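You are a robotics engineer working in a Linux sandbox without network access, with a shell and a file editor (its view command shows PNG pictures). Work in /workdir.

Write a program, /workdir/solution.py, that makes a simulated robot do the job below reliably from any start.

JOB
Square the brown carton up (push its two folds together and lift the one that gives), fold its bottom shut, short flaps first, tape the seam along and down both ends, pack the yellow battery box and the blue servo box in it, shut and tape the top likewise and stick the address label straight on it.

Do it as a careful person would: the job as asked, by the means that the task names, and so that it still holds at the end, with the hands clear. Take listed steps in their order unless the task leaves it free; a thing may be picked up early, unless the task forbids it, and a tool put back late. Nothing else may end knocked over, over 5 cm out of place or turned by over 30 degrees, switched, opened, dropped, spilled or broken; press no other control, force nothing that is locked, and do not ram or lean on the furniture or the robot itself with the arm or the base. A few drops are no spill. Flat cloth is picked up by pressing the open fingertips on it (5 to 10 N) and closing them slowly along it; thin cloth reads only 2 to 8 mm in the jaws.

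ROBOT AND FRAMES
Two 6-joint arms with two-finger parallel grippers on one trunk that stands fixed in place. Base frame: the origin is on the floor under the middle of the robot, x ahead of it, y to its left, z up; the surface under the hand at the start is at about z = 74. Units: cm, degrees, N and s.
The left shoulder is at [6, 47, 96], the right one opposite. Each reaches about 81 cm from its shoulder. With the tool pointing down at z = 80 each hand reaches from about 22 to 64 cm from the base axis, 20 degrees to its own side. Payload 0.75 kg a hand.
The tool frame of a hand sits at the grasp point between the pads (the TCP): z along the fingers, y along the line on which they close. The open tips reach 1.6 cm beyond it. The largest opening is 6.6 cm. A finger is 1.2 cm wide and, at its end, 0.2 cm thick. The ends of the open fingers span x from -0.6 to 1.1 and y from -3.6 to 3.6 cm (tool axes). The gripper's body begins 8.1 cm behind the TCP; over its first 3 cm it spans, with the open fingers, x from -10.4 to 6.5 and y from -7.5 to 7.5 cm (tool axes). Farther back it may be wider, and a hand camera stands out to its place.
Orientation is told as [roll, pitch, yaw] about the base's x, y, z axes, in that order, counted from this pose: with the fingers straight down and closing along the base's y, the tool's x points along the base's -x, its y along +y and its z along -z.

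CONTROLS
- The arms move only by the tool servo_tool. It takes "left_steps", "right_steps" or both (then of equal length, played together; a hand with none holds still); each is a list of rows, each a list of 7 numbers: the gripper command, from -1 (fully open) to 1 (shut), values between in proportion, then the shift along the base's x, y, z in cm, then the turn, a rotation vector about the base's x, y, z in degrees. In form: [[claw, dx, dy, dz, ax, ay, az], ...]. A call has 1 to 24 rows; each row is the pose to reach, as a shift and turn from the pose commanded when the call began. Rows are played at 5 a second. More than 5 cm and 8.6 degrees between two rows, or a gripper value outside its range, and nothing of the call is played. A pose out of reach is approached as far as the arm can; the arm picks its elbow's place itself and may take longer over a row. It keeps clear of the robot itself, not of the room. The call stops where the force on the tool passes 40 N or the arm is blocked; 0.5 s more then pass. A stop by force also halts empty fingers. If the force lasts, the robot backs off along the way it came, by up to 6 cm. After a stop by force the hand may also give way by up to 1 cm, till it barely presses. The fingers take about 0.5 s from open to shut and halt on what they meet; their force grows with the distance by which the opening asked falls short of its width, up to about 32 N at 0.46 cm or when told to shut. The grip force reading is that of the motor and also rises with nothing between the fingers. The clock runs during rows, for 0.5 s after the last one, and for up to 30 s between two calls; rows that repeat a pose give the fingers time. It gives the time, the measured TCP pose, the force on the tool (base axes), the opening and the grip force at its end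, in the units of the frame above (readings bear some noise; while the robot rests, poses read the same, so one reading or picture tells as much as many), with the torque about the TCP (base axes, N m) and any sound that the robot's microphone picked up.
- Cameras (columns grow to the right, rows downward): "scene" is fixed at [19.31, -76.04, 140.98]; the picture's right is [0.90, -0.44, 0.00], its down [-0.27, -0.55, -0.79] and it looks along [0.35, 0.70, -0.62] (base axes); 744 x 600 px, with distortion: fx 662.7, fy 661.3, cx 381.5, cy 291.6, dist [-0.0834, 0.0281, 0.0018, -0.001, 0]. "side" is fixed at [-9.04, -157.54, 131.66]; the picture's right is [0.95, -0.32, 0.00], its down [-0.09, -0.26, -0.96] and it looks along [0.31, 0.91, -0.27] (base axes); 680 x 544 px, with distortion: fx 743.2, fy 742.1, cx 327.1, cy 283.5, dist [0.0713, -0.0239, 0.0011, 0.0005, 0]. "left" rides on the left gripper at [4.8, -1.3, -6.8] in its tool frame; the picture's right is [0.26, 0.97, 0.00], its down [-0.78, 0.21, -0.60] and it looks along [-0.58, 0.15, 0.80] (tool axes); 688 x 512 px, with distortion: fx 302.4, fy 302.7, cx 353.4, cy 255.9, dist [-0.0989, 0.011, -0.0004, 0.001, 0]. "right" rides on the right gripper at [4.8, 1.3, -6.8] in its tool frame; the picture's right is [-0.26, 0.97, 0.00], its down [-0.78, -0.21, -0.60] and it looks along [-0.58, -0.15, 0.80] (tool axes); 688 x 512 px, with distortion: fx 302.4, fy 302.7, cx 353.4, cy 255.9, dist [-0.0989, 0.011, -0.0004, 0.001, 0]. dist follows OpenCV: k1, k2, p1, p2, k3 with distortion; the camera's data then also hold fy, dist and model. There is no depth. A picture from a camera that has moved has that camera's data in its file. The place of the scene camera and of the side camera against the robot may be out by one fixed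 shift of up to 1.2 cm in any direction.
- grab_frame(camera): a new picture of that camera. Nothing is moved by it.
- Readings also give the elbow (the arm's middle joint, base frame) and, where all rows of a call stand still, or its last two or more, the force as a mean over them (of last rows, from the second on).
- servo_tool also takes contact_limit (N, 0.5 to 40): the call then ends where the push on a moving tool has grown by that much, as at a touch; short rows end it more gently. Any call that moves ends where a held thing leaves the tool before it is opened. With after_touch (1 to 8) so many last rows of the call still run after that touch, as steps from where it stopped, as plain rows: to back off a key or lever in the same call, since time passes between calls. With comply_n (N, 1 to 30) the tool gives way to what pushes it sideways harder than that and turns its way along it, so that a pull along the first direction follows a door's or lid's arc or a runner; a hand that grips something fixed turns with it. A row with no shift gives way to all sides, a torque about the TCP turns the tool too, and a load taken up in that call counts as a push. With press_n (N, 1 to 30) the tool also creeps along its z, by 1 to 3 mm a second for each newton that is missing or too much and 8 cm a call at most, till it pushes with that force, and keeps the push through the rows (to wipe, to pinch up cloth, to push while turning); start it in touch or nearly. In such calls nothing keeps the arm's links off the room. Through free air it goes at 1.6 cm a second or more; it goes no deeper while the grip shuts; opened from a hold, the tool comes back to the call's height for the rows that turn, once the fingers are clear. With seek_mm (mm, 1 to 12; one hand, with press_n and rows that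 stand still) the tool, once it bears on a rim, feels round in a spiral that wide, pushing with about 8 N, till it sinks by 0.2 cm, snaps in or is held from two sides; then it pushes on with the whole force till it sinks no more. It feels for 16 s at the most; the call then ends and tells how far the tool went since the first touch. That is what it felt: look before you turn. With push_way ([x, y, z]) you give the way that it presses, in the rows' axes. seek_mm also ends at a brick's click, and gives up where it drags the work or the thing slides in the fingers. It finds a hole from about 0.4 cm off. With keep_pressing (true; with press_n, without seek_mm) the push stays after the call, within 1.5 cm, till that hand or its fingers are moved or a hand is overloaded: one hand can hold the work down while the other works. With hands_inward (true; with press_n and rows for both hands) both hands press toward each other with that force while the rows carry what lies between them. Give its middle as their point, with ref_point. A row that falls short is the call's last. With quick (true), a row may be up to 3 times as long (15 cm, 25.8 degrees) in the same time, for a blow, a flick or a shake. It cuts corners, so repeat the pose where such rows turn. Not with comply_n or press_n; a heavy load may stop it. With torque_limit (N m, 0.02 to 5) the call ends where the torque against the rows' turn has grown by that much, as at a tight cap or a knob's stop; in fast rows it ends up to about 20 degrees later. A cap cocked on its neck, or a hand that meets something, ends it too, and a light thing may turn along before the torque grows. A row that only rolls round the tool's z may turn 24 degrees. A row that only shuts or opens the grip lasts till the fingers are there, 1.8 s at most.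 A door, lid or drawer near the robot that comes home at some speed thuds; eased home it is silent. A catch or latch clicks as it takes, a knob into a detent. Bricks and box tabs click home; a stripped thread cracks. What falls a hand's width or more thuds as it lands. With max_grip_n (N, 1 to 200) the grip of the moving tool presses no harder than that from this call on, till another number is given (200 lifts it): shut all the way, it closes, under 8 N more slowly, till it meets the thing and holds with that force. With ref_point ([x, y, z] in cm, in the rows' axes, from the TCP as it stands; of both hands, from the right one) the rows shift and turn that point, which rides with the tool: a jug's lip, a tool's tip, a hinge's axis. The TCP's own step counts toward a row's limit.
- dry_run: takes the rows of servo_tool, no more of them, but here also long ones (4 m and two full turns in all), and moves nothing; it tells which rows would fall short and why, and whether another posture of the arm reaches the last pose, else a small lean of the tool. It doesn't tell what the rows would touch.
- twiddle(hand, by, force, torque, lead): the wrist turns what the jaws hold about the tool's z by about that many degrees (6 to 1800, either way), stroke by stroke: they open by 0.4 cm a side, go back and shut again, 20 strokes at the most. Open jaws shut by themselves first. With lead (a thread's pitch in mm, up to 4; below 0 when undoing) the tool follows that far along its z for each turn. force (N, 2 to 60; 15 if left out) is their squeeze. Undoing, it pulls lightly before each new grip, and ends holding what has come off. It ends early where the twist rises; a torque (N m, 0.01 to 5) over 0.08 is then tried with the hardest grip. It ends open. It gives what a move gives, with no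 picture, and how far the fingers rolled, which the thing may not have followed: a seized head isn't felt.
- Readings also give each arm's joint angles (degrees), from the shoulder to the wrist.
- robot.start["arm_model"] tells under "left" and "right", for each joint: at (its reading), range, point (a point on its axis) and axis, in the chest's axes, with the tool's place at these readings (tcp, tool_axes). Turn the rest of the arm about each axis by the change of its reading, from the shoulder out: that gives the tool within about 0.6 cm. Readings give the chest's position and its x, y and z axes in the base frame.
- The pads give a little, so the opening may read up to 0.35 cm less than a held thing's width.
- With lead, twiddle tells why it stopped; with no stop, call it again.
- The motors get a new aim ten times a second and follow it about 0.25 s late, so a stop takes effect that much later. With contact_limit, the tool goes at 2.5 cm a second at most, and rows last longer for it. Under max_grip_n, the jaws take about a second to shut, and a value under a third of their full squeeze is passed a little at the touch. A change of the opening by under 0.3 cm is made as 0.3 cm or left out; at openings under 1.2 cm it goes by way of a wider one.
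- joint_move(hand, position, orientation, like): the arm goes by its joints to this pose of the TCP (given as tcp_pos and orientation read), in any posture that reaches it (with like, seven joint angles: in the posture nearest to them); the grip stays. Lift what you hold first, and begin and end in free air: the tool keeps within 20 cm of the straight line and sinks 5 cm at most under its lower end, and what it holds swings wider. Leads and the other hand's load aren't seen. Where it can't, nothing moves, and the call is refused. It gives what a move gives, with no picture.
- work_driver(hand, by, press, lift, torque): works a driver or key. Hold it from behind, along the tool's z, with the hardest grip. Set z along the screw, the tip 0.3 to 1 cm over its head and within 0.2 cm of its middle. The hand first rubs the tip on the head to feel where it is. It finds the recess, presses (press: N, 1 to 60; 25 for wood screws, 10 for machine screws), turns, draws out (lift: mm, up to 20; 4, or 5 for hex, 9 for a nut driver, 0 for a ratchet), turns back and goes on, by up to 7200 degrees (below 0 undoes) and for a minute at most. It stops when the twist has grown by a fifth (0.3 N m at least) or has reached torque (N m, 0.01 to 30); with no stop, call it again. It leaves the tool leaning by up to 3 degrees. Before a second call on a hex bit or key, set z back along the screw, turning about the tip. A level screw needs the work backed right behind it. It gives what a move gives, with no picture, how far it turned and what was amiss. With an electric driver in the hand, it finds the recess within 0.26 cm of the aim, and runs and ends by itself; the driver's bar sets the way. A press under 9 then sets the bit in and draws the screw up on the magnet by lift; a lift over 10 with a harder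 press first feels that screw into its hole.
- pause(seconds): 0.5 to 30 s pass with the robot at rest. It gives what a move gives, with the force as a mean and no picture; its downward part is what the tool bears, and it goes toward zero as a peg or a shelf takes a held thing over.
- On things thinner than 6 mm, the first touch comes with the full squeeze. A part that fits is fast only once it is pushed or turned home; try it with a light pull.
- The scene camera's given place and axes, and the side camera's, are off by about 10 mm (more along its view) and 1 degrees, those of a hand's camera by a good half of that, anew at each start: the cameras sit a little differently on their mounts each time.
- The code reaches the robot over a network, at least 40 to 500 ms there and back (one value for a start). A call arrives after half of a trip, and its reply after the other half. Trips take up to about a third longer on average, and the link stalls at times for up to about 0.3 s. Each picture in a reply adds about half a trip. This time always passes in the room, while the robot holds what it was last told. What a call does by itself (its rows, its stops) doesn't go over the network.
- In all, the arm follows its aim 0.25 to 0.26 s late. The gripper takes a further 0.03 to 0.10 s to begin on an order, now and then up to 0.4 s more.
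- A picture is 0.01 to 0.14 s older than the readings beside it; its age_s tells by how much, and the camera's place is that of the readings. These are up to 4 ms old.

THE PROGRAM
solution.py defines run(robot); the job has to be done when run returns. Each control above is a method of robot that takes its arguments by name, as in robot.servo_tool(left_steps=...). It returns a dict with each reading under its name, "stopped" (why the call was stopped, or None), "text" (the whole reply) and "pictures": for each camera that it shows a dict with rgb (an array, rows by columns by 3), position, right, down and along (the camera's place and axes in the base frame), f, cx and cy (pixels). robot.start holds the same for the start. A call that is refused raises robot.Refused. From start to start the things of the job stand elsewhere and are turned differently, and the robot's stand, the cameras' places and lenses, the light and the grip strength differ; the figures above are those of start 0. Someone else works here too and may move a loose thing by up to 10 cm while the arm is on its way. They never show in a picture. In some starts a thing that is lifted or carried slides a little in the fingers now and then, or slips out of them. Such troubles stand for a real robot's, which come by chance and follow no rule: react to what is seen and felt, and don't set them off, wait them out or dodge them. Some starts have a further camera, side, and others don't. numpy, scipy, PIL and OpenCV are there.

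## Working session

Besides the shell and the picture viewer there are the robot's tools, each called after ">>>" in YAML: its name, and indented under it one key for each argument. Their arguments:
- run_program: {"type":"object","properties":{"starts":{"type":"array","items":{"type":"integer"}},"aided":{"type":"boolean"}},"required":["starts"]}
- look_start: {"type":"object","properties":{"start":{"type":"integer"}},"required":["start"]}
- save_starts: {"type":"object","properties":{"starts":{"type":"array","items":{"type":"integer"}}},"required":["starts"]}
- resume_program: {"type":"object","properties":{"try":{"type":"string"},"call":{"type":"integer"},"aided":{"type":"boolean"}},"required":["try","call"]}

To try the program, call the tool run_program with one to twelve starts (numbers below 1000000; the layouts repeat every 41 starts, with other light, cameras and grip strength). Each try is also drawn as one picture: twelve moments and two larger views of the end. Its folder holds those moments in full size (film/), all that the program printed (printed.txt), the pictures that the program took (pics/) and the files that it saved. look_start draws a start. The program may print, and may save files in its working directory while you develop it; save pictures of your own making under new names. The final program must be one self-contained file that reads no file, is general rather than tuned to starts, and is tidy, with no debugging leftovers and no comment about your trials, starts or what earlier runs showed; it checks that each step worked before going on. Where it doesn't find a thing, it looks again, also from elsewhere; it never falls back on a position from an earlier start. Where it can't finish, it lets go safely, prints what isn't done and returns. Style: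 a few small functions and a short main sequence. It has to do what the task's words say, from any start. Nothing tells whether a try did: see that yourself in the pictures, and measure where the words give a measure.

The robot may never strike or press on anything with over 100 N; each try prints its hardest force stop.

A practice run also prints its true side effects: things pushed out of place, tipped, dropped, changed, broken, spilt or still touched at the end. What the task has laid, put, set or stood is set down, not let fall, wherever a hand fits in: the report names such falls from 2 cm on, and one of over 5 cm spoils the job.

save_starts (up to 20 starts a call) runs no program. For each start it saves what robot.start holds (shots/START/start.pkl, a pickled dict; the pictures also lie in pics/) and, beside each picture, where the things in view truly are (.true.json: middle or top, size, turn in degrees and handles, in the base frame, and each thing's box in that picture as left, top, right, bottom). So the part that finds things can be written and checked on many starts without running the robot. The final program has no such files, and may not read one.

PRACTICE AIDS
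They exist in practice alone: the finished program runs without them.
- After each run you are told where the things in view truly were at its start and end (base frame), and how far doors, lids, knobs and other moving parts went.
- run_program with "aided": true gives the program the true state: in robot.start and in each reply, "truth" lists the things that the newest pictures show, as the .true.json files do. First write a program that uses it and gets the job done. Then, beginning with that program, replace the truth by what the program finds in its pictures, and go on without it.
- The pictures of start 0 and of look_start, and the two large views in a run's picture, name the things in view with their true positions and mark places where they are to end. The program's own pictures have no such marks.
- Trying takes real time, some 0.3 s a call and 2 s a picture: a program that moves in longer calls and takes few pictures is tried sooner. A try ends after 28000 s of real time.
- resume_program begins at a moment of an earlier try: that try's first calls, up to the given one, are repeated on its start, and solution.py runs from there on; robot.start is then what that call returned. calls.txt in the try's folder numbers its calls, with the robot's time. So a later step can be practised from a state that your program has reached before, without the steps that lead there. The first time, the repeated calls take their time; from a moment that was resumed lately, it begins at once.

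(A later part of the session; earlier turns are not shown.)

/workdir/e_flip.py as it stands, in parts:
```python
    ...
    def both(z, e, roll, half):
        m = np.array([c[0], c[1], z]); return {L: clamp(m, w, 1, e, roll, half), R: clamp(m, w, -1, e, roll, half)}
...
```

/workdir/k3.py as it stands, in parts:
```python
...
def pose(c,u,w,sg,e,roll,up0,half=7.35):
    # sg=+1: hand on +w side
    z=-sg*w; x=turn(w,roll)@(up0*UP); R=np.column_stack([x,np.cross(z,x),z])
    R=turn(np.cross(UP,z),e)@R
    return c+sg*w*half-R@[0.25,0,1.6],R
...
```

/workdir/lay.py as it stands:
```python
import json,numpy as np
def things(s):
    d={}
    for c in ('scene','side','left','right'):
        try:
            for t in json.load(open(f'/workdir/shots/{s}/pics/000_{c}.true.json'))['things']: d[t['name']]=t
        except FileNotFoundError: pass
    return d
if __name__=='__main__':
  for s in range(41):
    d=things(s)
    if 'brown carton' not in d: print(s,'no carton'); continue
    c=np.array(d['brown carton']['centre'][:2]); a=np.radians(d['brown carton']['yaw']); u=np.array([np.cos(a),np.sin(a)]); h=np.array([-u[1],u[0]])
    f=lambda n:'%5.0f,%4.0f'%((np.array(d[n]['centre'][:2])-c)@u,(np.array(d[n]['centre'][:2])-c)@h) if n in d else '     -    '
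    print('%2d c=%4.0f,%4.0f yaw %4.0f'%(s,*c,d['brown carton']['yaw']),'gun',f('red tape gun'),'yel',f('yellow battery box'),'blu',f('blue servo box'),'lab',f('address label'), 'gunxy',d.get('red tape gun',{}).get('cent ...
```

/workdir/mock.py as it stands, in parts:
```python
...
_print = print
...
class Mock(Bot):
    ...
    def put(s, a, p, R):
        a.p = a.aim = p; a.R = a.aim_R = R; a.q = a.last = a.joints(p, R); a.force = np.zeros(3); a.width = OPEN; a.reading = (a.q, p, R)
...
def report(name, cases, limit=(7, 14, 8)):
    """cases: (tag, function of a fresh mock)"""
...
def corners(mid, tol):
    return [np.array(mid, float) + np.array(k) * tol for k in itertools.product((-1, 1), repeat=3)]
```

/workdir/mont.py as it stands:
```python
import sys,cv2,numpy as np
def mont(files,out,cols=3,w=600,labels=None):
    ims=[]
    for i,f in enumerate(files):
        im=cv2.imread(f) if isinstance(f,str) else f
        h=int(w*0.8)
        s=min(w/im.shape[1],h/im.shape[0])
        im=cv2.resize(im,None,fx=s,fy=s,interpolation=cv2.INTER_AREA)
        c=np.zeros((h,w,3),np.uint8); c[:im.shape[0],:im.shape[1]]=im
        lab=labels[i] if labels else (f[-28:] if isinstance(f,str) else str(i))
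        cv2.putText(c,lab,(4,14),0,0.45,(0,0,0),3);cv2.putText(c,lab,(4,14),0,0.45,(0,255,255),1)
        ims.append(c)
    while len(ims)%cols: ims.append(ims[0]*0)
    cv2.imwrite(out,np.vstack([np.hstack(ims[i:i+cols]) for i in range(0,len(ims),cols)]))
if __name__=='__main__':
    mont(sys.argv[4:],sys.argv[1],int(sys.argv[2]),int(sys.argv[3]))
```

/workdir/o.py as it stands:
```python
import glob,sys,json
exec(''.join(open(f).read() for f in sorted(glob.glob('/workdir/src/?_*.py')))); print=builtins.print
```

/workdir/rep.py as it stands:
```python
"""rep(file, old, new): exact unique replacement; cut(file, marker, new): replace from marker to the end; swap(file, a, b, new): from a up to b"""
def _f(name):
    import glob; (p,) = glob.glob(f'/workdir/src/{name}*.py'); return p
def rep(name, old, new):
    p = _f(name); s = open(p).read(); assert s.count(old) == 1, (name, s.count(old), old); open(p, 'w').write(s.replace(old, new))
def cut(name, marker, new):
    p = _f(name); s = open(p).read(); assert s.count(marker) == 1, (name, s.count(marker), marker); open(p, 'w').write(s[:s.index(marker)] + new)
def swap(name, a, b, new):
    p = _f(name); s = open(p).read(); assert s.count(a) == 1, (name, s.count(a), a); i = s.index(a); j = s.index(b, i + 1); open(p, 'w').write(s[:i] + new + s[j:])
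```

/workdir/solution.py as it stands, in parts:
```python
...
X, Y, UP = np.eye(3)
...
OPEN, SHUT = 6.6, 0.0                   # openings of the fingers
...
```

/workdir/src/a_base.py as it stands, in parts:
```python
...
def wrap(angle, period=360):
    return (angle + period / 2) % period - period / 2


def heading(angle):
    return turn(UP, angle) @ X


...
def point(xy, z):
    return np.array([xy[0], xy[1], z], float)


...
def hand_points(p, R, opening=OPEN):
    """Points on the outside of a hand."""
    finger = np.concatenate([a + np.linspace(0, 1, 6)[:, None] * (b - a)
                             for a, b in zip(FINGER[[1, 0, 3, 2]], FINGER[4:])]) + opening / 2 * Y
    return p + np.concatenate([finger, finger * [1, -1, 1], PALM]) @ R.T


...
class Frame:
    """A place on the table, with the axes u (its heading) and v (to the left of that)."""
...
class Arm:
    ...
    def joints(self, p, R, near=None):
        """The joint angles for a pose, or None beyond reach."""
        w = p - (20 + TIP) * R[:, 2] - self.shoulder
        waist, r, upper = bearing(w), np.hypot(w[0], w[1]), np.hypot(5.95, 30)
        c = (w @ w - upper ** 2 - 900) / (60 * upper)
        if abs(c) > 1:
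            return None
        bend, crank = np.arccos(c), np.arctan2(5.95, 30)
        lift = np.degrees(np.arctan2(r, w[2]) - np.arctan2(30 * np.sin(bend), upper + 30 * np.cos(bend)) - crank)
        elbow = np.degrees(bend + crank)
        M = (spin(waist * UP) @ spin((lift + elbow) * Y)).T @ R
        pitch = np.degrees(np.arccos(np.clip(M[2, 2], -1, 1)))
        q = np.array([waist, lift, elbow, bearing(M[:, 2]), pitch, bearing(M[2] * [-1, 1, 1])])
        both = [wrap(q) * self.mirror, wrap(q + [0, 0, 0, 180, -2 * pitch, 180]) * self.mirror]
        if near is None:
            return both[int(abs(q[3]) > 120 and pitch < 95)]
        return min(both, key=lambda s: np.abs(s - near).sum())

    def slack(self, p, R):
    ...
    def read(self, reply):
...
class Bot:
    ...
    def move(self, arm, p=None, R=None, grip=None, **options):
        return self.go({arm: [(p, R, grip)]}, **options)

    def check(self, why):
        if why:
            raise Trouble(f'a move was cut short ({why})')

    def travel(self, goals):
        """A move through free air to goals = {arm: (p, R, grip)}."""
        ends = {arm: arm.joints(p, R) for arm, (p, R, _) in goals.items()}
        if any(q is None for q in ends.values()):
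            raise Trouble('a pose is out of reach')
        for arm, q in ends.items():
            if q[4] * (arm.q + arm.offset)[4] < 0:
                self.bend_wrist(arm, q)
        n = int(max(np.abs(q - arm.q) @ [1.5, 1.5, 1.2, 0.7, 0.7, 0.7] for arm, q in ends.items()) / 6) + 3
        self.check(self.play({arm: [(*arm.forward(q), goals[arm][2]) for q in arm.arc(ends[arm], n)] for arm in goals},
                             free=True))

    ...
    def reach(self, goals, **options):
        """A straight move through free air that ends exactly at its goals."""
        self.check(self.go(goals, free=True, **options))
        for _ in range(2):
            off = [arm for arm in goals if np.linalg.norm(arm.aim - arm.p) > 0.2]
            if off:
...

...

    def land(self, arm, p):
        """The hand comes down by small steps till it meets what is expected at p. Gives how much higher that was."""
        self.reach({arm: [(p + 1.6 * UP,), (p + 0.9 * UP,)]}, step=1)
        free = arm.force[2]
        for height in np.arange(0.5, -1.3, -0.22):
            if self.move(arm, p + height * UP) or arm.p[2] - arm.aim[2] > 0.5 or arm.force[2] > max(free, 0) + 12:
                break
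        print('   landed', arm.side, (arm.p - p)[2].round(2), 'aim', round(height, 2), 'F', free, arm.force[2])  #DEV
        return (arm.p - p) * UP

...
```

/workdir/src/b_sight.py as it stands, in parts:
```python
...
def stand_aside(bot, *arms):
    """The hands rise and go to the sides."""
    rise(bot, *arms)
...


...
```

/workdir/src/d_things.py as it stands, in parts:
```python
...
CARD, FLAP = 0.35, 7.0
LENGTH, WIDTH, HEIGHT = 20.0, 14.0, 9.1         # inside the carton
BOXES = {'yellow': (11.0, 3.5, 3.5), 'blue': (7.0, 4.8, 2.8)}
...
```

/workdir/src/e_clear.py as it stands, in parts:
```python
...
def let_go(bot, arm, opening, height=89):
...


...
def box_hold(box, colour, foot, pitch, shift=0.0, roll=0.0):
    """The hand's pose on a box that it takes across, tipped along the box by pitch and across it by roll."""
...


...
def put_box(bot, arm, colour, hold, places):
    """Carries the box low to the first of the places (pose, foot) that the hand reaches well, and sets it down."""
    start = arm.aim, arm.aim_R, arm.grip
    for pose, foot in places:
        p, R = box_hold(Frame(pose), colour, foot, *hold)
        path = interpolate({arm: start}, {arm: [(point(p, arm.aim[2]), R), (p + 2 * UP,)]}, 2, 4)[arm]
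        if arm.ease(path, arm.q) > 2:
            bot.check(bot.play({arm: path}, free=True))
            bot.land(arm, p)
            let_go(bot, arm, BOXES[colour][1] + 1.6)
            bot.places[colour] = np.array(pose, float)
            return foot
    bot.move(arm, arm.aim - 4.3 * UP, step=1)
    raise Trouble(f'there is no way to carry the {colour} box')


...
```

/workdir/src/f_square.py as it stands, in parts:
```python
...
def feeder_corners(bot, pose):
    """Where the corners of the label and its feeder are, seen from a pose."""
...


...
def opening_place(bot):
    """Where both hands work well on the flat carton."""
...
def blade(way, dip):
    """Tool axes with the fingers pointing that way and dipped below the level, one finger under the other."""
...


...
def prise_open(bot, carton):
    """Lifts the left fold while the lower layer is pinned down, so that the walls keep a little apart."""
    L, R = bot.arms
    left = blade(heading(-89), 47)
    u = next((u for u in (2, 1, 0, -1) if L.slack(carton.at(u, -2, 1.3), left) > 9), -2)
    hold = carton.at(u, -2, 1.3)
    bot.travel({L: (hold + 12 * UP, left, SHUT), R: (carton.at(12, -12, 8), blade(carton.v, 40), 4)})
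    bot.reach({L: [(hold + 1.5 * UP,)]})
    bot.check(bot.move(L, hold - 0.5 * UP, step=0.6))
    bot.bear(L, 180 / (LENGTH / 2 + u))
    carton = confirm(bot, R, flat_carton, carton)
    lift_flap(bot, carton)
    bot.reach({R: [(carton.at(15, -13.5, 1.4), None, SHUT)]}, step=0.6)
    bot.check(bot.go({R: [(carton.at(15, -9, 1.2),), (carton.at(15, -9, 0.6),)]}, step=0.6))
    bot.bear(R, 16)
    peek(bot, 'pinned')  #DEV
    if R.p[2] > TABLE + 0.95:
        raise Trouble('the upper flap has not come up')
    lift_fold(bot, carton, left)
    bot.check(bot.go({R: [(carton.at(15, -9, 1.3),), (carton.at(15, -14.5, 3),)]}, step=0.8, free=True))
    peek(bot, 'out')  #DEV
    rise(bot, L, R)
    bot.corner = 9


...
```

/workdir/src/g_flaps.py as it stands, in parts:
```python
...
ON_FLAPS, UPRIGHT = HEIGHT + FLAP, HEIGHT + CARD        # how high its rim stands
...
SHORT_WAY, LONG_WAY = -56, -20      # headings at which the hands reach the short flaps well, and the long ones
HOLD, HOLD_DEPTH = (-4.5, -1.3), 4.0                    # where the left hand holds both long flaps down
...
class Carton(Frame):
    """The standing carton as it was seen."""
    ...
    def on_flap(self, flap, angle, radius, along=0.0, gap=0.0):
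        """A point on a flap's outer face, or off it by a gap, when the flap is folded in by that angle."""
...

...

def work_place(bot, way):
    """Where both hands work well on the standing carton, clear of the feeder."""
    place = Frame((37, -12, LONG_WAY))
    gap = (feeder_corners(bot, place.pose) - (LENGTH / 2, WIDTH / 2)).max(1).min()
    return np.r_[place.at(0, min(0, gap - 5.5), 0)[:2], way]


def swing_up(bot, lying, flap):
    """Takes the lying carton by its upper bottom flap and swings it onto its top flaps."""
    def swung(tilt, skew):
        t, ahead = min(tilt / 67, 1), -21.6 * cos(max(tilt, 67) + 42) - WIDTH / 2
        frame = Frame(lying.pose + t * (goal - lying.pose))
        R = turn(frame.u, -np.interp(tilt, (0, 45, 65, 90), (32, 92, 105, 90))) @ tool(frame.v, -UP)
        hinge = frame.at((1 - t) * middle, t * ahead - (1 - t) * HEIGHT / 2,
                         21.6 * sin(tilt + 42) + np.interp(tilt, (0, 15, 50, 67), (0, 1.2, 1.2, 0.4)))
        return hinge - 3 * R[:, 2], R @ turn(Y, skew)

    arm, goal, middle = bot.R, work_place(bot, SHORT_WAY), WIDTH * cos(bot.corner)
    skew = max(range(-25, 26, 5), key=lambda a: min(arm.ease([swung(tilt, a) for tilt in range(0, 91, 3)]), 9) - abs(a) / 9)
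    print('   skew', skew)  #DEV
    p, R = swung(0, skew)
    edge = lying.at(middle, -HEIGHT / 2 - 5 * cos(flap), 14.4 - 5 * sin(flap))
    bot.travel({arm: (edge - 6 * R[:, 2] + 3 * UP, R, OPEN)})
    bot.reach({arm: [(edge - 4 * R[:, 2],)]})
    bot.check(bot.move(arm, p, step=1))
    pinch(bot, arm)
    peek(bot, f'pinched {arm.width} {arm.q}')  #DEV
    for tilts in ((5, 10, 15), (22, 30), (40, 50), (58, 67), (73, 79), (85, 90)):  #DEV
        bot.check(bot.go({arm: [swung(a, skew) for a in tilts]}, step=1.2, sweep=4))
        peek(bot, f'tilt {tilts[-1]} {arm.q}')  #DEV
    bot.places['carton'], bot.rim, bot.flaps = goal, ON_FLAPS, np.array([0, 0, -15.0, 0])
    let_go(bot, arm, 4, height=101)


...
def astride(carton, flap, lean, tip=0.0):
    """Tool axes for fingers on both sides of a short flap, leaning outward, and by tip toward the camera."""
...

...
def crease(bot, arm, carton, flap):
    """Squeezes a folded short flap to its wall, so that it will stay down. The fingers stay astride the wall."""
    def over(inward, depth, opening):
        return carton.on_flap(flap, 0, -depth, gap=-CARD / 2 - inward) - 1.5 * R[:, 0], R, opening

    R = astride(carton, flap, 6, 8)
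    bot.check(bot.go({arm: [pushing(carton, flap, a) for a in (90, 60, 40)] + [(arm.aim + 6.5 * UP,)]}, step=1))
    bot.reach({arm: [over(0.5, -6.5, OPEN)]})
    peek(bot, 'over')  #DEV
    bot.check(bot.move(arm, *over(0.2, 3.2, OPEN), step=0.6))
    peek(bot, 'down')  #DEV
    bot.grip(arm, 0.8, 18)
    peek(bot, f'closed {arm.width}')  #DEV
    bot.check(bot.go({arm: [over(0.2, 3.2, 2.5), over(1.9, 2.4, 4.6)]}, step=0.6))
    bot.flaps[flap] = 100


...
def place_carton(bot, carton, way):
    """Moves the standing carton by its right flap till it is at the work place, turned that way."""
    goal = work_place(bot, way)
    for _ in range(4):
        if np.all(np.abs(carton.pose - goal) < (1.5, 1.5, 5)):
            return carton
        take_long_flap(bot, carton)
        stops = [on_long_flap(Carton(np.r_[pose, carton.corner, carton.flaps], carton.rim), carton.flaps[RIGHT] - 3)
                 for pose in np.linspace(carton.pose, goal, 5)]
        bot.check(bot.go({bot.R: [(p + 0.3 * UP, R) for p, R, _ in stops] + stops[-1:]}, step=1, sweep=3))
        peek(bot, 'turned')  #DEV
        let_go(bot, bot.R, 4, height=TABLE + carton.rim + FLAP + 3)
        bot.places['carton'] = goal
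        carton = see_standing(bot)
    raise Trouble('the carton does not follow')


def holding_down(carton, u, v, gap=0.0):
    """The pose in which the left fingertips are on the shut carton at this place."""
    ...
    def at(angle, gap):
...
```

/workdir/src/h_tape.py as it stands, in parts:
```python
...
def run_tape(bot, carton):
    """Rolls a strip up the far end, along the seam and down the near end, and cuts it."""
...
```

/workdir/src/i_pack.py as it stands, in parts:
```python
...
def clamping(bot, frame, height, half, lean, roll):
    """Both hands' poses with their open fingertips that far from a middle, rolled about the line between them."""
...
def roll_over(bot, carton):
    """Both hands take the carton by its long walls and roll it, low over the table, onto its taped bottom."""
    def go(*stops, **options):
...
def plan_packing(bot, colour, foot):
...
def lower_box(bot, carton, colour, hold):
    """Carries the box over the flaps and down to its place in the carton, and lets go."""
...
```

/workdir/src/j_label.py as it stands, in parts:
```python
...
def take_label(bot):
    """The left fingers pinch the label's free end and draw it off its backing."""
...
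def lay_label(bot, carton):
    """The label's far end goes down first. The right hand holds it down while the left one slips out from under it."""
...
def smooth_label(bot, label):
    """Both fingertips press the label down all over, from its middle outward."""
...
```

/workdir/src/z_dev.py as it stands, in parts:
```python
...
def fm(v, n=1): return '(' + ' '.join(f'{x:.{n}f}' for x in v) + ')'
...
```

```bash
cd /workdir && python3 - <<'E'
exec(open('/workdir/rep.py').read())
rep('a_', "        return min(both, key=lambda s: np.abs(s - near).sum())\n", "        return near + min(wrap(np.array(both) - near), key=lambda change: np.abs(change).sum())\n")
swap('g_', "def work_place(", "def swing_up", '''def work_place(bot, way):
    """Where both hands work well on the standing carton, clear of the feeder."""
    place = Frame((36.7, -11.7, way))
    gap = (feeder_corners(bot, place.pose) - (LENGTH / 2, WIDTH / 2)).max(1).min()
    return np.r_[place.at(0, min(0, gap - (5.5 if way == LONG_WAY else 3.5)), 0)[:2], way]


''')
rep('g_', "if np.all(np.abs(carton.pose - goal) < (1.5, 1.5, 5)):", "if np.linalg.norm((carton.pose - goal)[:2]) < 1.3 and abs(carton.pose[2] - way) < 5:")
rep('g_', """    def over(inward, depth, opening):
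        return carton.on_flap(flap, 0, -depth, gap=-CARD / 2 - inward) - 1.5 * R[:, 0], R, opening

    R = astride(carton, flap, 6, 8)
""", """    def over(inward, depth, opening, lean=6):
        R = astride(carton, flap, lean, 8)
        return carton.on_flap(flap, 0, -depth, gap=-CARD / 2 - inward) - 1.5 * R[:, 0], R, opening

""")
rep('g_', "bot.reach({arm: [over(0.5, -6.5, OPEN)]})", "bot.reach({arm: [over(0.5, -6.5, OPEN, 16)]})")
rep('g_', "bot.check(bot.move(arm, *over(0.2, 3.2, OPEN), step=0.6))", "bot.check(bot.go({arm: [over(0.3, -1, OPEN, 8), over(0.2, 3.2, OPEN)]}, step=0.6))")
s=open('mock.py').read()
s+='''
def ring_(mid, r, yaw):
    return [np.array(mid, float) + point(r * heading(a), s * yaw) for a in range(0, 360, 60) for s in (-1, 1)]
LABELS = [(60, 15, -90), (55.55, -1.22, -88.7)]
'''
open('mock.py','w').write(s)
E
python3 lay.py 2>/dev/null | head -50; for s in 16 23 22 25; do grep -m3 fits runs/114_start$s/log.txt | sed -n 2p; done
```

```text
 0 c=  38, -13 yaw  -77 gun      -     yel   -20,  10 blu   -18,  -4 lab   -16,  20 gunxy [0, 0]
 1 c=  44,   3 yaw  -99 gun    30,  12 yel   -18,  -2 blu   -22, -14 lab   -22,  11 gunxy [51.0, -29.2]
 2 c=  41,  -9 yaw  -98 gun      -     yel   -26,  -5 blu   -18, -15 lab   -25,  12 gunxy [0, 0]
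 3 c=  43,  -8 yaw  -84 gun      -     yel   -25,  -1 blu   -25, -10 lab   -21,  16 gunxy [0, 0]
 4 c=  44,  -9 yaw -113 gun      -     yel   -19, -13 blu    -9, -20 lab   -24,   1 gunxy [0, 0]
 5 c=  43, -22 yaw  -83 gun    30,   1 yel   -25,   5 blu   -17,  -7 lab   -20,  14 gunxy [48.1, -51.9]
 6 c=  46,  -5 yaw -105 gun    31,  10 yel   -20,  -8 blu   -19, -18 lab   -24,   1 gunxy [47.6, -37.6]
 7 c=  37, -10 yaw  -95 gun      -     yel   -22,   7 blu   -19,  -5 lab   -18,  19 gunxy [0, 0]
 8 c=  51,  -6 yaw  -93 gun      -     yel    -8, -19 blu   -21, -18 lab   -20,   4 gunxy [0, 0]
 9 c=  46, -13 yaw -117 gun    29,  14 yel   -16, -14 blu   -13, -21 lab   -24,  -1 gunxy [45.8, -45.6]
10 c=  43, -15 yaw -101 gun      -     yel   -22,  -8 blu   -14, -16 lab   -25,   5 gunxy [0, 0]
11 c=  37, -12 yaw  -93 gun      -     yel   -21,  10 blu   -17,  -2 lab   -22,  25 gunxy [0, 0]
12 c=  40, -10 yaw  -77 gun      -     yel   -17,   7 blu   -18,  -4 lab   -19,  20 gunxy [0, 0]
13 c=  37,   2 yaw  -90 gun      -     yel   -21,   2 blu   -20,  -7 lab   -17,  15 gunxy [0, 0]
14 c=  45,  -6 yaw -118 gun      -     yel   -22,  -8 blu    -8, -18 lab   -28,   3 gunxy [0, 0]
15 c=  44, -10 yaw  -68 gun      -     yel   -14,  14 blu   -25,   4 lab   -14,  27 gunxy [0, 0]
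16 no carton
17 c=  40, -15 yaw  -91 gun    31,   5 yel   -25,   4 blu   -22,  -7 lab   -20,  17 gunxy [44.8, -46.2]
18 c=  41,  -5 yaw  -74 gun      -     yel   -21,   2 blu   -27,   4 lab   -16,  20 gunxy [0, 0]
19 c=  46, -12 yaw -102 gun    31,   6 yel   -19,  -2 blu   -16, -12 lab   -25,  12 gunxy [45.2, -44.3]
20 c=  41, -11 yaw  -86 gun      -     yel   -20,   1 blu   -20,  -8 lab   -19,  14 gunxy [0, 0]
21 c=  41,  -6 yaw  -52 gun      -     yel   -16,  17 blu   -22,   6 lab   -10,  26 gunxy [0, 0]
22 c=  31, -10 yaw  -81 gun      -     yel   -20,  10 blu   -20,   2 lab   -18,  23 gunxy [0, 0]
23 c=  47, -21 yaw  -91 gun      -     yel   -18,  -2 blu   -17, -13 lab   -23,   7 gunxy [0, 0]
24 c=  49,  -4 yaw -136 gun      -     yel   -10, -21 blu    -3, -29 lab   -19,  -8 gunxy [0, 0]
25 c=  34, -13 yaw  -53 gun      -     yel   -11,  17 blu   -18,   7 lab    -6,  25 gunxy [0, 0]
26 c=  48,  -4 yaw  -90 gun      -     yel   -23,  -9 blu   -15,  -9 lab   -22,  15 gunxy [0, 0]
27 c=  43, -14 yaw  -90 gun      -     yel   -18,   1 blu   -18, -11 lab   -22,  15 gunxy [0, 0]
28 c=  41, -12 yaw  -74 gun      -     yel   -18,   7 blu   -20,  -4 lab   -14,  23 gunxy [0, 0]
29 c=  47, -12 yaw -117 gun    30,  15 yel   -15, -11 blu    -9, -20 lab   -25,   6 gunxy [47.0, -45.4]
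30 c=  37,   3 yaw  -75 gun      -     yel   -18,  13 blu   -16,   5 lab   -11,  24 gunxy [0, 0]
31 c=  50,  -3 yaw  -90 gun    35,  -2 yel   -12, -14 blu   -21, -14 lab   -19,   6 gunxy [47.7, -37.3]
32 c=  43, -14 yaw  -90 gun      -     yel   -18,   4 blu   -24,  -9 lab   -22,  15 gunxy [0, 0]
33 c=  43, -14 yaw  -86 gun      -     yel   -22,   6 blu   -15, -11 lab   -21,  22 gunxy [0, 0]
34 c=  28,  -4 yaw  -86 gun      -     yel   -18,  12 blu     2,  21 lab   -22,  25 gunxy [0, 0]
35 c=  47, -16 yaw  -87 gun      -     yel   -16,  -9 blu   -26, -12 lab   -22,   8 gunxy [0, 0]
36 c=  43, -14 yaw  -78 gun      -     yel   -21,  12 blu   -19,   2 lab   -18,  24 gunxy [0, 0]
37 c=  41, -15 yaw  -89 gun    30,   3 yel   -19,   3 blu   -16,  -9 lab   -23,  19 gunxy [44.9, -44.7]
38 c=  39,   1 yaw -100 gun      -     yel   -16,   8 blu    -1,  20 lab   -20,  16 gunxy [0, 0]
39 c=  41, -11 yaw  -80 gun      -     yel   -20,   7 blu   -22,  -6 lab   -14,  19 gunxy [0, 0]
40 c=  45,  -6 yaw  -70 gun      -     yel   -22,   4 blu   -24,  -4 lab   -18,  15 gunxy [0, 0]
   fits [ 48.69   2.13 -96.98] 1.26 [1.26 1.26]
   fits [ 50.02  11.59 -70.09] 1.20 [1.2 1.2]
   fits [ 50.68   6.75 -81.06] 1.08 [1.08 1.08]
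```

```bash
cd /workdir && sed -i 's/^LABELS = .*/LABELS = [(60, 15, -90), (55.55, -1.22, -88.7), (48.69, 2.13, -96.98), (50.68, 6.75, -81.06)]/' mock.py && cat > t.py <<'E'
exec(open('mock.py').read())
mids=[np.array([38,-8,-60])+s*np.array([-2.5,-10,3]) for s in (0,0.5,0.85)]
poses=[p+[0.5,0,0] for m in mids for p in corners(m,(1.5,1.7,4.5))]
#report('prise',[(fm(p,0),lambda b,p=p: prise_open(b,Frame(p))) for p in poses])
def C(p,rim,flaps): return Carton(np.r_[p,87.5,flaps],rim)
def st(b,p,rim,f,flaps,lab):
    b.places['label']=np.array(lab); b.rim=rim; b.flaps=np.array(flaps,float); b.places['carton']=p; f(b,C(p,rim,flaps))
def cases(way,rim,f,flaps):
    out=[]
    for lab in (LABELS[0],LABELS[2]):
        w=work_place(Mock(lab),way)
        out+=[(fm(p,0),lambda b,p=p,lab=lab: st(b,p,rim,f,flaps,lab)) for p in ring_(w,1.3,5)]
    return out
for lab in LABELS: _print(lab, opening_place(Mock(lab)), work_place(Mock(lab),-56), work_place(Mock(lab),-20))
def tape(b,c):
    b.put(b.L,*holding_down(c,*HOLD,-1)[:2]); run_tape(b,c)
for rim in (ON_FLAPS,UPRIGHT):
    report(f'short {rim}',cases(-56,rim,fold_short_flaps,[0,0,-15,0]))
    report(f'long {rim}',cases(-20,rim,fold_long_flaps,[0,100,-15,100]))
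    report(f'tape {rim}',cases(-20,rim,tape,[90,100,90,100]))
report('over',cases(-20,ON_FLAPS,roll_over,[90,100,90,100]))
def see_slip(*a): return 0,0,0
def photo(*a): return None
def pack(col):
    def f(b,c):
        arm,box,hold,roll=plan_packing(b,col,0); p,R=box_hold(box,col,0,*hold); b.put(arm,p-8*R[:,2]+5*UP,R); b.move(arm,p); b.move(arm,p+4*UP); arm.width=4; lower_box(b,c,col,hold)
    return f
for col in BOXES: report(col,cases(-56,UPRIGHT,pack(col),[0,0,0,0]))
def see_label_hang(b): return 0,0,0
def locate(b,n): return Frame(b.places[n])
def lab(b,c): take_label(b); lay_label(b,c); smooth_label(b,c)
report('label',cases(-20,UPRIGHT,lab,[90,100,90,100]))
E
python3 t.py
```

```text
(60, 15, -90) [ 38.  -8. -60.] [ 36.7 -11.7 -56. ] [ 36.7 -11.7 -20. ]
(55.55, -1.22, -88.7) [ 37.12 -11.5  -58.95] [ 36.7 -11.7 -56. ] [ 36.08 -13.41 -20.  ]
(48.69, 2.13, -96.98) [ 35.75 -17.   -57.3 ] [ 36.7 -11.7 -56. ] [ 36.11 -13.31 -20.  ]
(50.68, 6.75, -81.06) [ 37.12 -11.5  -58.95] [ 36.7 -11.7 -56. ] [ 36.7 -11.7 -20. ]
## short 16.1
   leave_short_flaps:1378 l slack 2 @(38 -12 -61) q(63 52 18 -8 105 90)
## long 16.1
   fold_long_flaps:1494 r q5 13 @(35 -12 -25) q(51 0 131 43 13 -53)
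   fold_long_flaps:1499 r q5 14 @(35 -12 -25) q(51 -1 131 41 14 -51)
## tape 16.1
## short 9.45
## long 9.45
   fold_long_flaps:1493 r q5 13 @(36 -11 -25) q(47 -8 144 62 13 -75)
   fold_long_flaps:1494 r q5 9 @(36 -11 -25) q(51 9 131 88 9 -99)
   fold_long_flaps:1499 r q5 9 @(36 -11 -25) q(51 9 133 94 9 -105)
## tape 9.45
## over
   TROUBLE the carton is not between the hands 24 (38 -12 -25)
   roll_over:1671 l slack 5 @(37 -13 -25) q(36 65 57 88 78 69)
   roll_over:1671 r slack -5 @(35 -14 -25) q(25 38 158 -41 -94 -180) | guard 2 @(35 -13 -25) q(26 5 164 -42 -74 -163)
   roll_over:1673 l slack 3 @(37 -13 -25) q(39 67 53 89 75 71)
   roll_over:1673 r slack -5 @(35 -14 -25) q(26 38 158 -40 -94 -180) | guard 2 @(35 -14 -25) q(26 38 158 -40 -94 -180)
## yellow
## blue
## label
   lay_label:1832 l slack 4 @(37 -14 -15) q(75 64 20 -48 70 -23)
   lay_label:1837 l guard 2 @(35 -13 -15) q(81 54 58 -60 58 6)
   lay_label:1843 l guard 2 @(35 -13 -15) q(82 53 59 -60 59 6)
```

```bash
cd /workdir && grep -h -A22 "== 7" runs/114_start24/log.txt | cut -c1-200 | sed -n 3,16p; cat > t.py <<'E'
exec(open('mock.py').read())
b=Mock()
for pose in ((36.7,-12,-20),(36,-13.6,-20),(35,-14,-25),(37.5,-13,-25),(36,-11,-15)):
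  for shift in (0,-4):
    F=Frame(np.r_[Frame(pose).at(shift,0,0)[:2],pose[2]])
    for roll in (0,10,20):
        g=clamping(b,F,10.2,6.2,8,roll)
        _print(pose,shift,roll,[fm(a.joints(*g[a][:2]),0) for a in b.arms], [round(hand_points(*g[a][:2])[:,2].min()-74,1) for a in b.arms]) if roll!=10 else 0
E
python3 t.py
```

```text
[565] seen bbf=91 fbf=91 ftf=2 lbf=100 lw=87 rbf=99 C(33.9 -18.9 85.6) -20 t90
[573] (10.2 7.2 8.0 0.0) l lag(-0.1 -0.2 0.0) rot(0 0 0) F9 q(93 72 64) r lag(0.0 0.2 0.3) rot(0 -1 0) F-10 q(130 82 9) C (0.3 -0.0 11.6) ends (20.4 -0.0 0.0) sides (0.6 14.4 0.0)
[575] (10.2 7.0 8.0 0.0) l lag(-0.3 -0.6 -0.0) rot(0 0 -0) F13 q(93 72 64) r lag(-0.1 0.3 0.3) rot(0 -1 0) F-14 q(130 82 10) C (0.5 0.1 11.6) ends (20.3 -0.2 0.0) sides (0.7 14.4 0.0)
[577] (14.0 7.0 0.0 0.0) l lag(-0.6 -0.5 0.7) rot(-1 0 -0) F3 q(129 62 39) r lag(-0.3 0.4 0.2) rot(1 -0 1) F-9 q(98 88 24) C (0.7 -0.1 15.2) ends (20.4 -0.2 0.0) sides (0.7 14.4 -0.6)
[580] (9.0 7.0 0.0 180.0) l lag(-0.6 -0.5 0.2) rot(-1 -0 -0) F16 q(130 63 -143) r lag(-0.4 0.5 0.1) rot(-0 -1 1) F-9 q(98 90 -163) C (0.5 -0.0 7.4) ends (-20.3 -0.1 0.1) sides (-0.7 14.3 0.2)
[583] (6.2 7.0 10.0 180.0) l lag(-0.5 -0.6 0.2) rot(-1 0 -0) F14 q(122 55 -139) r lag(-0.2 0.2 -0.0) rot(-0 -0 1) F-8 q(95 80 -160) C (0.4 0.1 4.7) ends (-20.4 0.2 0.0) sides (-0.6 14.4 0.0)
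[585] (7.2 10.0 25.0 180.0) l lag(0.0 -0.1 0.3) rot(-1 -0 0) F-4 q(101 44 -122) r lag(0.1 -0.1 0.4) rot(-0 -0 0) F2 q(82 68 -149) C (0.4 0.1 4.7) ends (-20.4 0.2 0.0) sides (-0.6 14.4 0.0)
[587] (25.0 13.0 25.0 180.0) l lag(-0.1 0.1 0.1) rot(-1 0 0) F-2 q(78 46 -91) r lag(0.5 -0.0 0.6) rot(0 -0 0) F0 q(68 80 -117) C (0.4 0.1 4.7) ends (-20.4 0.2 0.0) sides (-0.6 14.4 0.0)
   standing [ 36.29 -14.8   -0.49  92.65   1.74  -8.84   0.49   1.5 ] 0.89
[599] seen C(36.7 -22.1 78.7) 180 t90
[605] turned R(-5.0 -1.6 13.3) lag(-0.1 0.0 0.0) F(1 1 3) C(31.4 -16.4 78.8) 125 t90
   standing [ 37.06 -11.93 -55.98  92.61   0.46   3.34   0.83   1.17] 0.97
[616] seen C(31.4 -16.4 78.7) 125 t90
CKPT s7 call 617 time 1448.2
(36.7, -12, -20) 0 0 ['(39 60 68 95 71 62)', '(22 35 142 -50 -81 -168)'] [np.float64(1.2), np.float64(1.2)]
(36.7, -12, -20) 0 20 ['(40 58 72 98 69 39)', '(24 35 144 -45 -81 171)'] [np.float64(1.2), np.float64(1.2)]
(36.7, -12, -20) -4 0 ['(41 54 82 98 71 54)', '(29 35 148 -42 -84 -172)'] [np.float64(1.2), np.float64(1.2)]
(36.7, -12, -20) -4 20 ['(41 53 85 102 69 32)', '(32 35 149 -37 -86 167)'] [np.float64(1.2), np.float64(1.2)]
(36, -13.6, -20) 0 0 ['(41 61 66 96 70 63)', '(19 35 145 -53 -82 -170)'] [np.float64(1.2), np.float64(1.2)]
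(36, -13.6, -20) 0 20 ['(41 59 70 99 67 40)', '(21 35 146 -48 -83 169)'] [np.float64(1.2), np.float64(1.2)]
(36, -13.6, -20) -4 0 ['(43 55 80 100 69 55)', '(26 35 150 -45 -86 -174)'] [np.float64(1.2), np.float64(1.2)]
(36, -13.6, -20) -4 20 ['(43 54 83 103 68 32)', '(29 36 152 -40 -88 165)'] [np.float64(1.2), np.float64(1.2)]
(35, -14, -25) 0 0 ['(41 64 59 91 73 68)', '(23 35 150 -43 -86 -174)'] [np.float64(1.2), np.float64(1.2)]
(35, -14, -25) 0 20 ['(42 62 63 94 71 45)', '(26 36 151 -38 -88 166)'] [np.float64(1.2), np.float64(1.2)]
(35, -14, -25) -4 0 ['(42 58 74 95 73 59)', '(33 36 154 -33 -91 -176)'] [np.float64(1.2), np.float64(1.2)]
(35, -14, -25) -4 20 ['(43 56 78 98 71 36)', '(37 37 155 -27 -93 164)'] [np.float64(1.2), np.float64(1.2)]
(37.5, -13, -25) 0 0 ['(39 67 52 89 75 71)', '(23 35 145 -43 -82 -170)'] [np.float64(1.2), np.float64(1.2)]
(37.5, -13, -25) 0 20 ['(39 65 57 92 73 48)', '(25 35 146 -38 -83 169)'] [np.float64(1.2), np.float64(1.2)]
(37.5, -13, -25) -4 0 ['(40 60 70 92 75 62)', '(32 35 150 -34 -86 -173)'] [np.float64(1.2), np.float64(1.2)]
(37.5, -13, -25) -4 20 ['(40 58 73 95 72 39)', '(34 35 151 -29 -88 167)'] [np.float64(1.2), np.float64(1.2)]
(36, -11, -15) 0 0 ['(40 55 81 101 68 54)', '(21 35 139 -56 -79 -165)'] [np.float64(1.2), np.float64(1.2)]
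(36, -11, -15) 0 20 ['(40 53 84 105 66 32)', '(23 35 141 -51 -80 173)'] [np.float64(1.2), np.float64(1.2)]
(36, -11, -15) -4 0 ['(42 50 92 106 68 47)', '(27 35 145 -49 -82 -170)'] [np.float64(1.2), np.float64(1.2)]
(36, -11, -15) -4 20 ['(42 49 94 109 67 25)', '(29 35 147 -44 -83 169)'] [np.float64(1.2), np.float64(1.2)]
```

```bash
cd /workdir && python3 - <<'E'
exec(open('/workdir/rep.py').read())
rep('a_', "abs(q[3]) > 120 and pitch < 95", "abs(q[3]) > 148 and pitch < 95")
E
cat > t.py <<'E'
exec(open('mock.py').read())
def C(p,rim,flaps): return Carton(np.r_[p,87.5,flaps],rim)
def st(b,p,rim,f,flaps,lab):
    b.places['label']=np.array(lab); b.rim=rim; b.flaps=np.array(flaps,float); b.places['carton']=p; f(b,C(p,rim,flaps))
def cases(way,rim,f,flaps,r=1.3):
    out=[]
    for lab in LABELS:
        w=work_place(Mock(lab),way)
        out+=[(fm(p,0),lambda b,p=p,lab=lab: st(b,p,rim,f,flaps,lab)) for p in ring_(w,r,5)]
    return out
def over(b,c): b.L.force=15*c.v; b.R.force=-15*c.v; roll_over(b,c); stand_aside(b,*b.arms); _print(getattr(b,'hops',''),end='')
report('over',cases(-20,ON_FLAPS,over,[90,100,90,100],1.8))
def see_standing(b): return C(b.places['carton'],b.rim,b.flaps)
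for rim in (ON_FLAPS,UPRIGHT):
  report('place',cases(-56,rim,lambda b,c: place_carton(b,c,-20),[0,100,-15,100],1.8))
  report('place',cases(-20,rim,lambda b,c: place_carton(b,c,-56),[0,100,-15,100],1.8))
report('place',[(fm(p),lambda b,p=p: st(b,p,UPRIGHT,lambda b,c: place_carton(b,c,-56),[0,0,0,0],LABELS[0])) for x in (32,36) for p in ring_((x,-15,0),2,5)])
mids=[np.array([38,-8,-60])+s*np.array([-2.5,-10,3]) for s in (0,0.5,0.9)]
poses=[p+[0.5,0,0] for m in mids for p in corners(m,(1.5,1.7,4.5))]
report('prise',[(fm(p,0),lambda b,p=p: (prise_open(b,Frame(p)), _print(b.hops,end=''))) for p in poses],(3,8,8))
E
python3 t.py
```

```text
## over
   roll_over:1671 l slack 2 @(37 -15 -25) q(38 68 51 89 76 72)
   roll_over:1671 r guard 2 @(34 -13 -25) q(26 7 165 138 76 16)
   roll_over:1673 l slack 1 @(37 -15 -25) q(40 69 49 89 75 73)
   roll_over:1673 r guard 2 @(34 -13 -25) q(29 38 158 143 94 1)
   roll_over:1678 l slack 2 @(37 -15 -25) q(40 68 49 89 75 73)
## place
## place
## place
## place
## placeTraceback (most recent call last):
  File "/workdir/t.py", line 20, in <module>
    report('prise',[(fm(p,0),lambda b,p=p: (prise_open(b,Frame(p)), _print(b.hops,end=''))) for p in poses],(3,8,8))
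    ~~~~~~^^^^^^^^^^^^^^^^^^^^^^^^^^^^^^^^^^^^^^^^^^^^^^^^^^^^^^^^^^^^^^^^^^^^^^^^^^^^^^^^^^^^^^^^^^^^^^^^^^^^^^^^^^
  File "<string>", line 45, in report
  File "/workdir/t.py", line 20, in <lambda>
    report('prise',[(fm(p,0),lambda b,p=p: (prise_open(b,Frame(p)), _print(b.hops,end=''))) for p in poses],(3,8,8))
                                                                           ^^^^^^
AttributeError: 'Mock' object has no attribute 'hops'
```

```bash
cd /workdir && python3 - <<'E'
exec(open('/workdir/rep.py').read())
rep('a_', """        if near is None:
            return both[int(abs(q[3]) > 148 and pitch < 95)]
        return near + min(wrap(np.array(both) - near), key=lambda change: np.abs(change).sum())
""", """        return both[0] if near is None else near + min(wrap(np.array(both) - near), key=lambda d: np.abs(d).sum())
""")
rep('a_', '''    def travel(self, goals):
        """A move through free air to goals = {arm: (p, R, grip)}."""
        ends = {arm: arm.joints(p, R) for arm, (p, R, _) in goals.items()}
''', '''    def travel(self, goals, like=None):
        """A move through free air to goals = {arm: (p, R, grip)}, in the usual posture or one like those angles."""
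        ends = {arm: arm.joints(p, R, like) for arm, (p, R, _) in goals.items()}
''')
rep('f_', """    bot.travel({L: (hold + 12 * UP, left, SHUT), R: (carton.at(12, -12, 8), blade(carton.v, 40), 4)})
""", """    bot.travel({R: (carton.at(12, -12, 8), blade(carton.v, 40), 4)}, like=np.array([30, 0, 160, 0, -40, -90]))
    bot.travel({L: (hold + 12 * UP, left, SHUT)})
""")
s=open('t.py').read()
s='\n'.join(l for l in s.split('\n') if not l.lstrip().startswith(("report('place", "for rim")))
open('t.py','w').write(s)
E
python3 t.py
```

```text
## over
   roll_over:1670 l slack 2 @(37 -15 -25) q(38 68 51 89 76 72)
   roll_over:1670 r guard 2 @(34 -13 -25) q(26 7 165 138 76 16)
   roll_over:1672 l slack 1 @(37 -15 -25) q(40 69 49 89 75 73)
   roll_over:1672 r guard 2 @(34 -13 -25) q(29 38 158 143 94 1)
   roll_over:1677 l slack 2 @(37 -15 -25) q(40 68 49 89 75 73)
222221222121212111211121## prise
   prise_open:1143 r guard 1 @(35 -15 -62) q(39 3 168 13 -42 -92)
   prise_open:1146 l slack 1 @(38 -19 -53) q(60 69 42 35 35 39)
   prise_open:1147 l slack -0 @(38 -19 -53) q(60 70 41 35 34 38)
   lift_flap:1101 r guard 0 @(35 -19 -62) q(25 25 169 -3 -63 -91)
   lift_flap:1107 r guard 0 @(35 -19 -62) q(25 31 167 -3 -68 -91)
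   lift_flap:1108 r guard 1 @(35 -15 -62) q(38 30 163 9 -62 -88)
   lift_flap:1111 r guard 2 @(35 -15 -62) q(37 27 161 8 -58 -88)
   lift_flap:1113 r guard 0 @(35 -19 -62) q(25 24 168 -3 -63 -91)
   prise_open:1150 r guard -1 @(35 -15 -62) q(33 30 168 4 -68 -88)
   prise_open:1151 r guard -0 @(35 -15 -62) q(25 36 167 -3 -73 -91)
   prise_open:1152 r guard 2 @(36 -11 -63) q(38 35 154 10 -59 -88)
   lift_fold:1125 l slack 1 @(38 -19 -53) q(60 69 42 35 35 38) | guard 2 @(35 -19 -53) q(68 44 81 46 20 29)
   lift_fold:1126 l guard 2 @(35 -19 -53) q(68 45 81 47 20 28)
   lift_fold:1127 l guard 2 @(35 -19 -53) q(68 48 80 54 18 21)
   lift_fold:1129 l guard 2 @(35 -19 -53) q(67 50 78 53 18 23)
   lift_fold:1133 l guard 1 @(35 -19 -53) q(68 46 84 58 17 17)
   prise_open:1157 r guard -1 @(35 -19 -62) q(5 32 171 -19 -72 -100)
   prise_open:1159 l guard 1 @(35 -19 -53) q(68 45 84 56 17 19)
   prise_open:1159 r slack 3 @(35 -19 -62) q(3 2 175 -27 -47 -88) | step 9 @(40 -10 -56) q(24 -20 150 -96 -8 -1)
```

```bash
cd /workdir && awk '/== 2/{f=1} /== 3/{f=0} f' runs/114_start22/log.txt | cut -c1-220 | head -24; sed -n 104,118p runs/114_start22/calls.txt; grep -h landed runs/114_*/log.txt | cut -c1-80 | head -40
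```

```text
== 2 moving the boxes aside (t=239)
   fits [ 29.37   9.57 130.96] 1.66 [1.66 1.66]
   seen blue [ 29.37   9.57 130.96] err [-0.08 -0.04] -0.5 z 75.4
   grasp [(np.float64(1.6), 'right', (-15, 0.0), 0), (np.float64(1.8), 'right', (15, 0.0), 0)]
   fits [ 29.4    9.59 131.04] 1.28 [1.28 1.28]
   landed right -0.9 aim -1.26 F 3.1 21.6
    ![115] stopped in row 1 (right hand): the force on the tool passed its limit at 62 N (the reading
a move was cut short (stopped in row 1 (right hand): the force on the tool passed its limit at 62 N (the readings are from after the stop); the commanded pose is now the measured one)
FAILED at ['996 park_boxes', '987 park_box', '961 put_box', '860 let_go', '346 grip', '295 check']
[115]  lw=2 C(30.6 -10.3 74.2) -81 t0
   fits []
   fits []
   fits []
   fits []
   fits []
   fits []
   fits [ 34.98 -42.66  84.24] 1.51 [1.51 1.51]
   seen blue [ 34.98 -42.66  84.24] err [-0.31 -0.01] -0.2 z 75.4
   grasp [(np.float64(0.4), 'right', (0, 0.0), 0), (np.float64(0.5), 'right', (0, 0.0), 0)]
   fits [ 34.97 -42.62  84.59] 1.54 [1.54 1.54]
   landed right -0.1 aim -0.6 F 2.5 21.1
   fits [37.7  10.74 88.74] 1.92 [1.92 0.54 1.92 0.45]
   seen yellow [37.7  10.74 88.74] err [-0.03 -0.03] 0.3 z 75.7
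   grasp [(np.float64(2.4), 'right', (-15, -2.05), 0), (np.float64(2.7), 'right', (-30, 0.0), 0)]
104 291.9 s servo_tool
105 293.1 s servo_tool
106 294.0 s servo_tool
107 295.0 s servo_tool
108 295.9 s servo_tool
109 296.8 s servo_tool
110 297.8 s servo_tool
111 298.7 s servo_tool
112 299.7 s servo_tool
113 300.6 s servo_tool
114 301.6 s servo_tool
115 302.6 s servo_tool
116 302.8 s grab_frame
117 303.2 s grab_frame
118 303.6 s grab_frame
   landed left -0.09 aim -0.6 F 2.0 8.8
   landed right -0.4 aim -0.82 F 4.5 18.8
   landed left -0.13 aim -0.82 F -6.9 5.5
   landed right -0.35 aim -1.04 F -0.9 12.3
   landed right -0.12 aim -0.38 F -0.3 20.1
   landed left -0.13 aim -0.82 F 4.1 10.4
   landed right -0.06 aim -0.16 F 0.8 13.3
   landed right -0.26 aim -0.82 F -0.4 12.3
   landed right -0.1 aim -0.38 F -6.2 13.7
   landed right -0.06 aim -0.38 F 0.9 17.3
   landed left -0.16 aim -0.82 F 3.9 9.4
   landed right -0.56 aim -1.04 F -6.4 18.0
   landed left -0.32 aim -0.82 F -0.7 8.5
   landed right -0.39 aim -1.04 F 1.1 11.5
   landed right -0.02 aim -0.38 F 3.9 17.0
   landed left -0.06 aim -0.6 F 3.6 9.7
   landed right -0.9 aim -1.26 F 3.1 21.6
   landed right -0.1 aim -0.6 F 2.5 21.1
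   landed right 0.24 aim -0.38 F 0.1 15.3
   landed right -0.04 aim -0.16 F 2.4 16.2
   landed right -0.03 aim 0.06 F 4.3 17.5
   landed right -0.05 aim -0.38 F 4.9 17.0
   landed left -0.16 aim -0.82 F 3.1 11.6
   landed left -0.28 aim -0.82 F 1.5 15.5
   landed right -0.33 aim -0.6 F 2.7 18.3
   landed right 0.09 aim -0.6 F 0.1 12.2
   landed right -0.09 aim -0.38 F 2.9 17.4
   landed left -0.12 aim -0.82 F 3.8 11.2
   landed right -0.09 aim -0.6 F 1.0 8.2
   landed right -0.29 aim -0.6 F 3.5 19.9
   landed right 0.58 aim 0.06 F -0.1 7.8
   landed right -0.21 aim -0.82 F -8.6 18.8
   landed right -0.26 aim -0.6 F 3.8 25.4
   landed left 0.0 aim -0.6 F -1.8 9.8
   landed right -0.49 aim -0.82 F 3.2 20.0
   landed left 0.1 aim -0.6 F -4.2 9.0
   landed right -0.5 aim -1.04 F 0.7 8.6
   landed right 0.01 aim -0.38 F 3.0 23.5
   landed left 0.06 aim -0.6 F 1.6 13.8
   landed right -0.58 aim -0.82 F 2.8 19.8
```

```bash
cd /workdir && python3 - <<'E'
exec(open('/workdir/rep.py').read())
rep('a_', '''    def land(self, arm, p):''', '''    def land(self, arm, p, most=1.3):''')
rep('a_', "np.arange(0.5, -1.3, -0.22)", "np.arange(0.5, -most, -0.22)")
rep('e_', """            bot.land(arm, p)
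            let_go(bot, arm, BOXES[colour][1] + 1.6)
            bot.places[colour] = np.array(pose, float)
""", """            bot.places[colour] = np.array(pose, float)
            bot.land(arm, p, 0.3)
            let_go(bot, arm, BOXES[colour][1] + 1.6)
""")
E
grep "   tape" runs/114_start30/log.txt runs/114_start24/log.txt runs/114_start34/log.txt| cut -d: -f2 | cut -c1-200; ls runs/114_start30/*leg*; python3 mont.py v/a.png 2 688 $(ls runs/114_start30/*leg1.png | head -1) $(ls runs/114_start24/*leg1.png | head -1)
```

```text
   tape 1 [ 0.38  0.39  0.39  0.38  0.37  0.34  0.32  0.29  0.26  0.22  0.17  0.12  0.67  0.67  0.67  0.69  0.7   0.7   0.67  0.11 -0.   -0.  ]
   tape -1 [ 0.62  0.62  0.62  0.61  0.61  0.6   0.6   0.58  0.56  0.51  0.51  0.54  0.78  0.78  0.78  0.78  0.77  0.77  0.7   0.03 -0.    0.  ]
   tape 1 [ 0.4   0.4   0.39  0.38  0.36  0.34  0.32  0.29  0.25  0.21  0.17  0.12  0.65  0.67  0.67  0.68  0.68  0.68  0.66  0.03 -0.01  0.  ]
   tape -1 [ 0.62  0.63  0.63  0.62  0.62  0.6   0.59  0.59  0.56  0.53  0.51  0.52  0.78  0.78  0.77  0.77  0.77  0.77  0.73  0.07 -0.01 -0.  ]
   tape 1 [ 0.4   0.4   0.39  0.38  0.37  0.35  0.33  0.3   0.27  0.23  0.18  0.13  0.64  0.64  0.64  0.67  0.69  0.69  0.68  0.09 -0.   -0.  ]
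   tape -1 [ 0.61  0.62  0.61  0.61  0.61  0.6   0.6   0.6   0.56  0.53  0.5   0.51  0.78  0.78  0.77  0.78  0.78  0.77  0.67  0.02 -0.    0.  ]
   tape 1 [ 0.64  0.64  0.63  0.62  0.6   0.57  0.55  0.53  0.51  0.47  0.43  0.38  0.71  0.71  0.72  0.72  0.72  0.72  0.71  0.1   0.   -0.  ]
   tape -1 [0.78 0.77 0.76 0.76 0.76 0.75 0.74 0.73 0.73 0.71 0.69 0.68 0.79 0.78 0.76 0.75 0.75 0.74 0.73 0.21 0.01 0.01]
   tape 1 [0.7  0.69 0.68 0.67 0.65 0.63 0.61 0.59 0.55 0.52 0.48 0.46 0.69 0.68 0.66 0.66 0.66 0.67 0.67 0.66 0.65 0.63]
   tape -1 [0.79 0.78 0.77 0.78 0.77 0.76 0.76 0.75 0.75 0.74 0.72 0.71 0.85 0.84 0.82 0.81 0.82 0.83 0.83 0.84 0.84 0.84]
   tape 1 [ 0.64  0.65  0.64  0.62  0.61  0.57  0.55  0.52  0.48  0.44  0.4   0.35  0.59  0.6   0.6   0.63  0.65  0.68  0.67  0.25 -0.   -0.  ]
   tape -1 [0.78 0.78 0.77 0.76 0.77 0.76 0.76 0.76 0.75 0.75 0.74 0.72 0.73 0.72 0.7  0.7  0.69 0.69 0.68 0.1  0.02 0.02]
   tape 1 [0.69 0.67 0.66 0.64 0.62 0.6  0.58 0.56 0.53 0.49 0.44 0.41 0.71 0.68 0.68 0.68 0.68 0.69 0.7  0.67 0.65 0.64]
   tape -1 [0.8  0.79 0.79 0.79 0.78 0.79 0.79 0.78 0.77 0.76 0.75 0.75 0.76 0.76 0.73 0.72 0.72 0.71 0.71 0.73 0.73 0.73]
runs/114_start30/584_leg1.png
runs/114_start30/588_leg-1.png
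runs/114_start30/716_leg1.png
runs/114_start30/720_leg-1.png
runs/114_start30/846_leg1.png
runs/114_start30/850_leg-1.png
```

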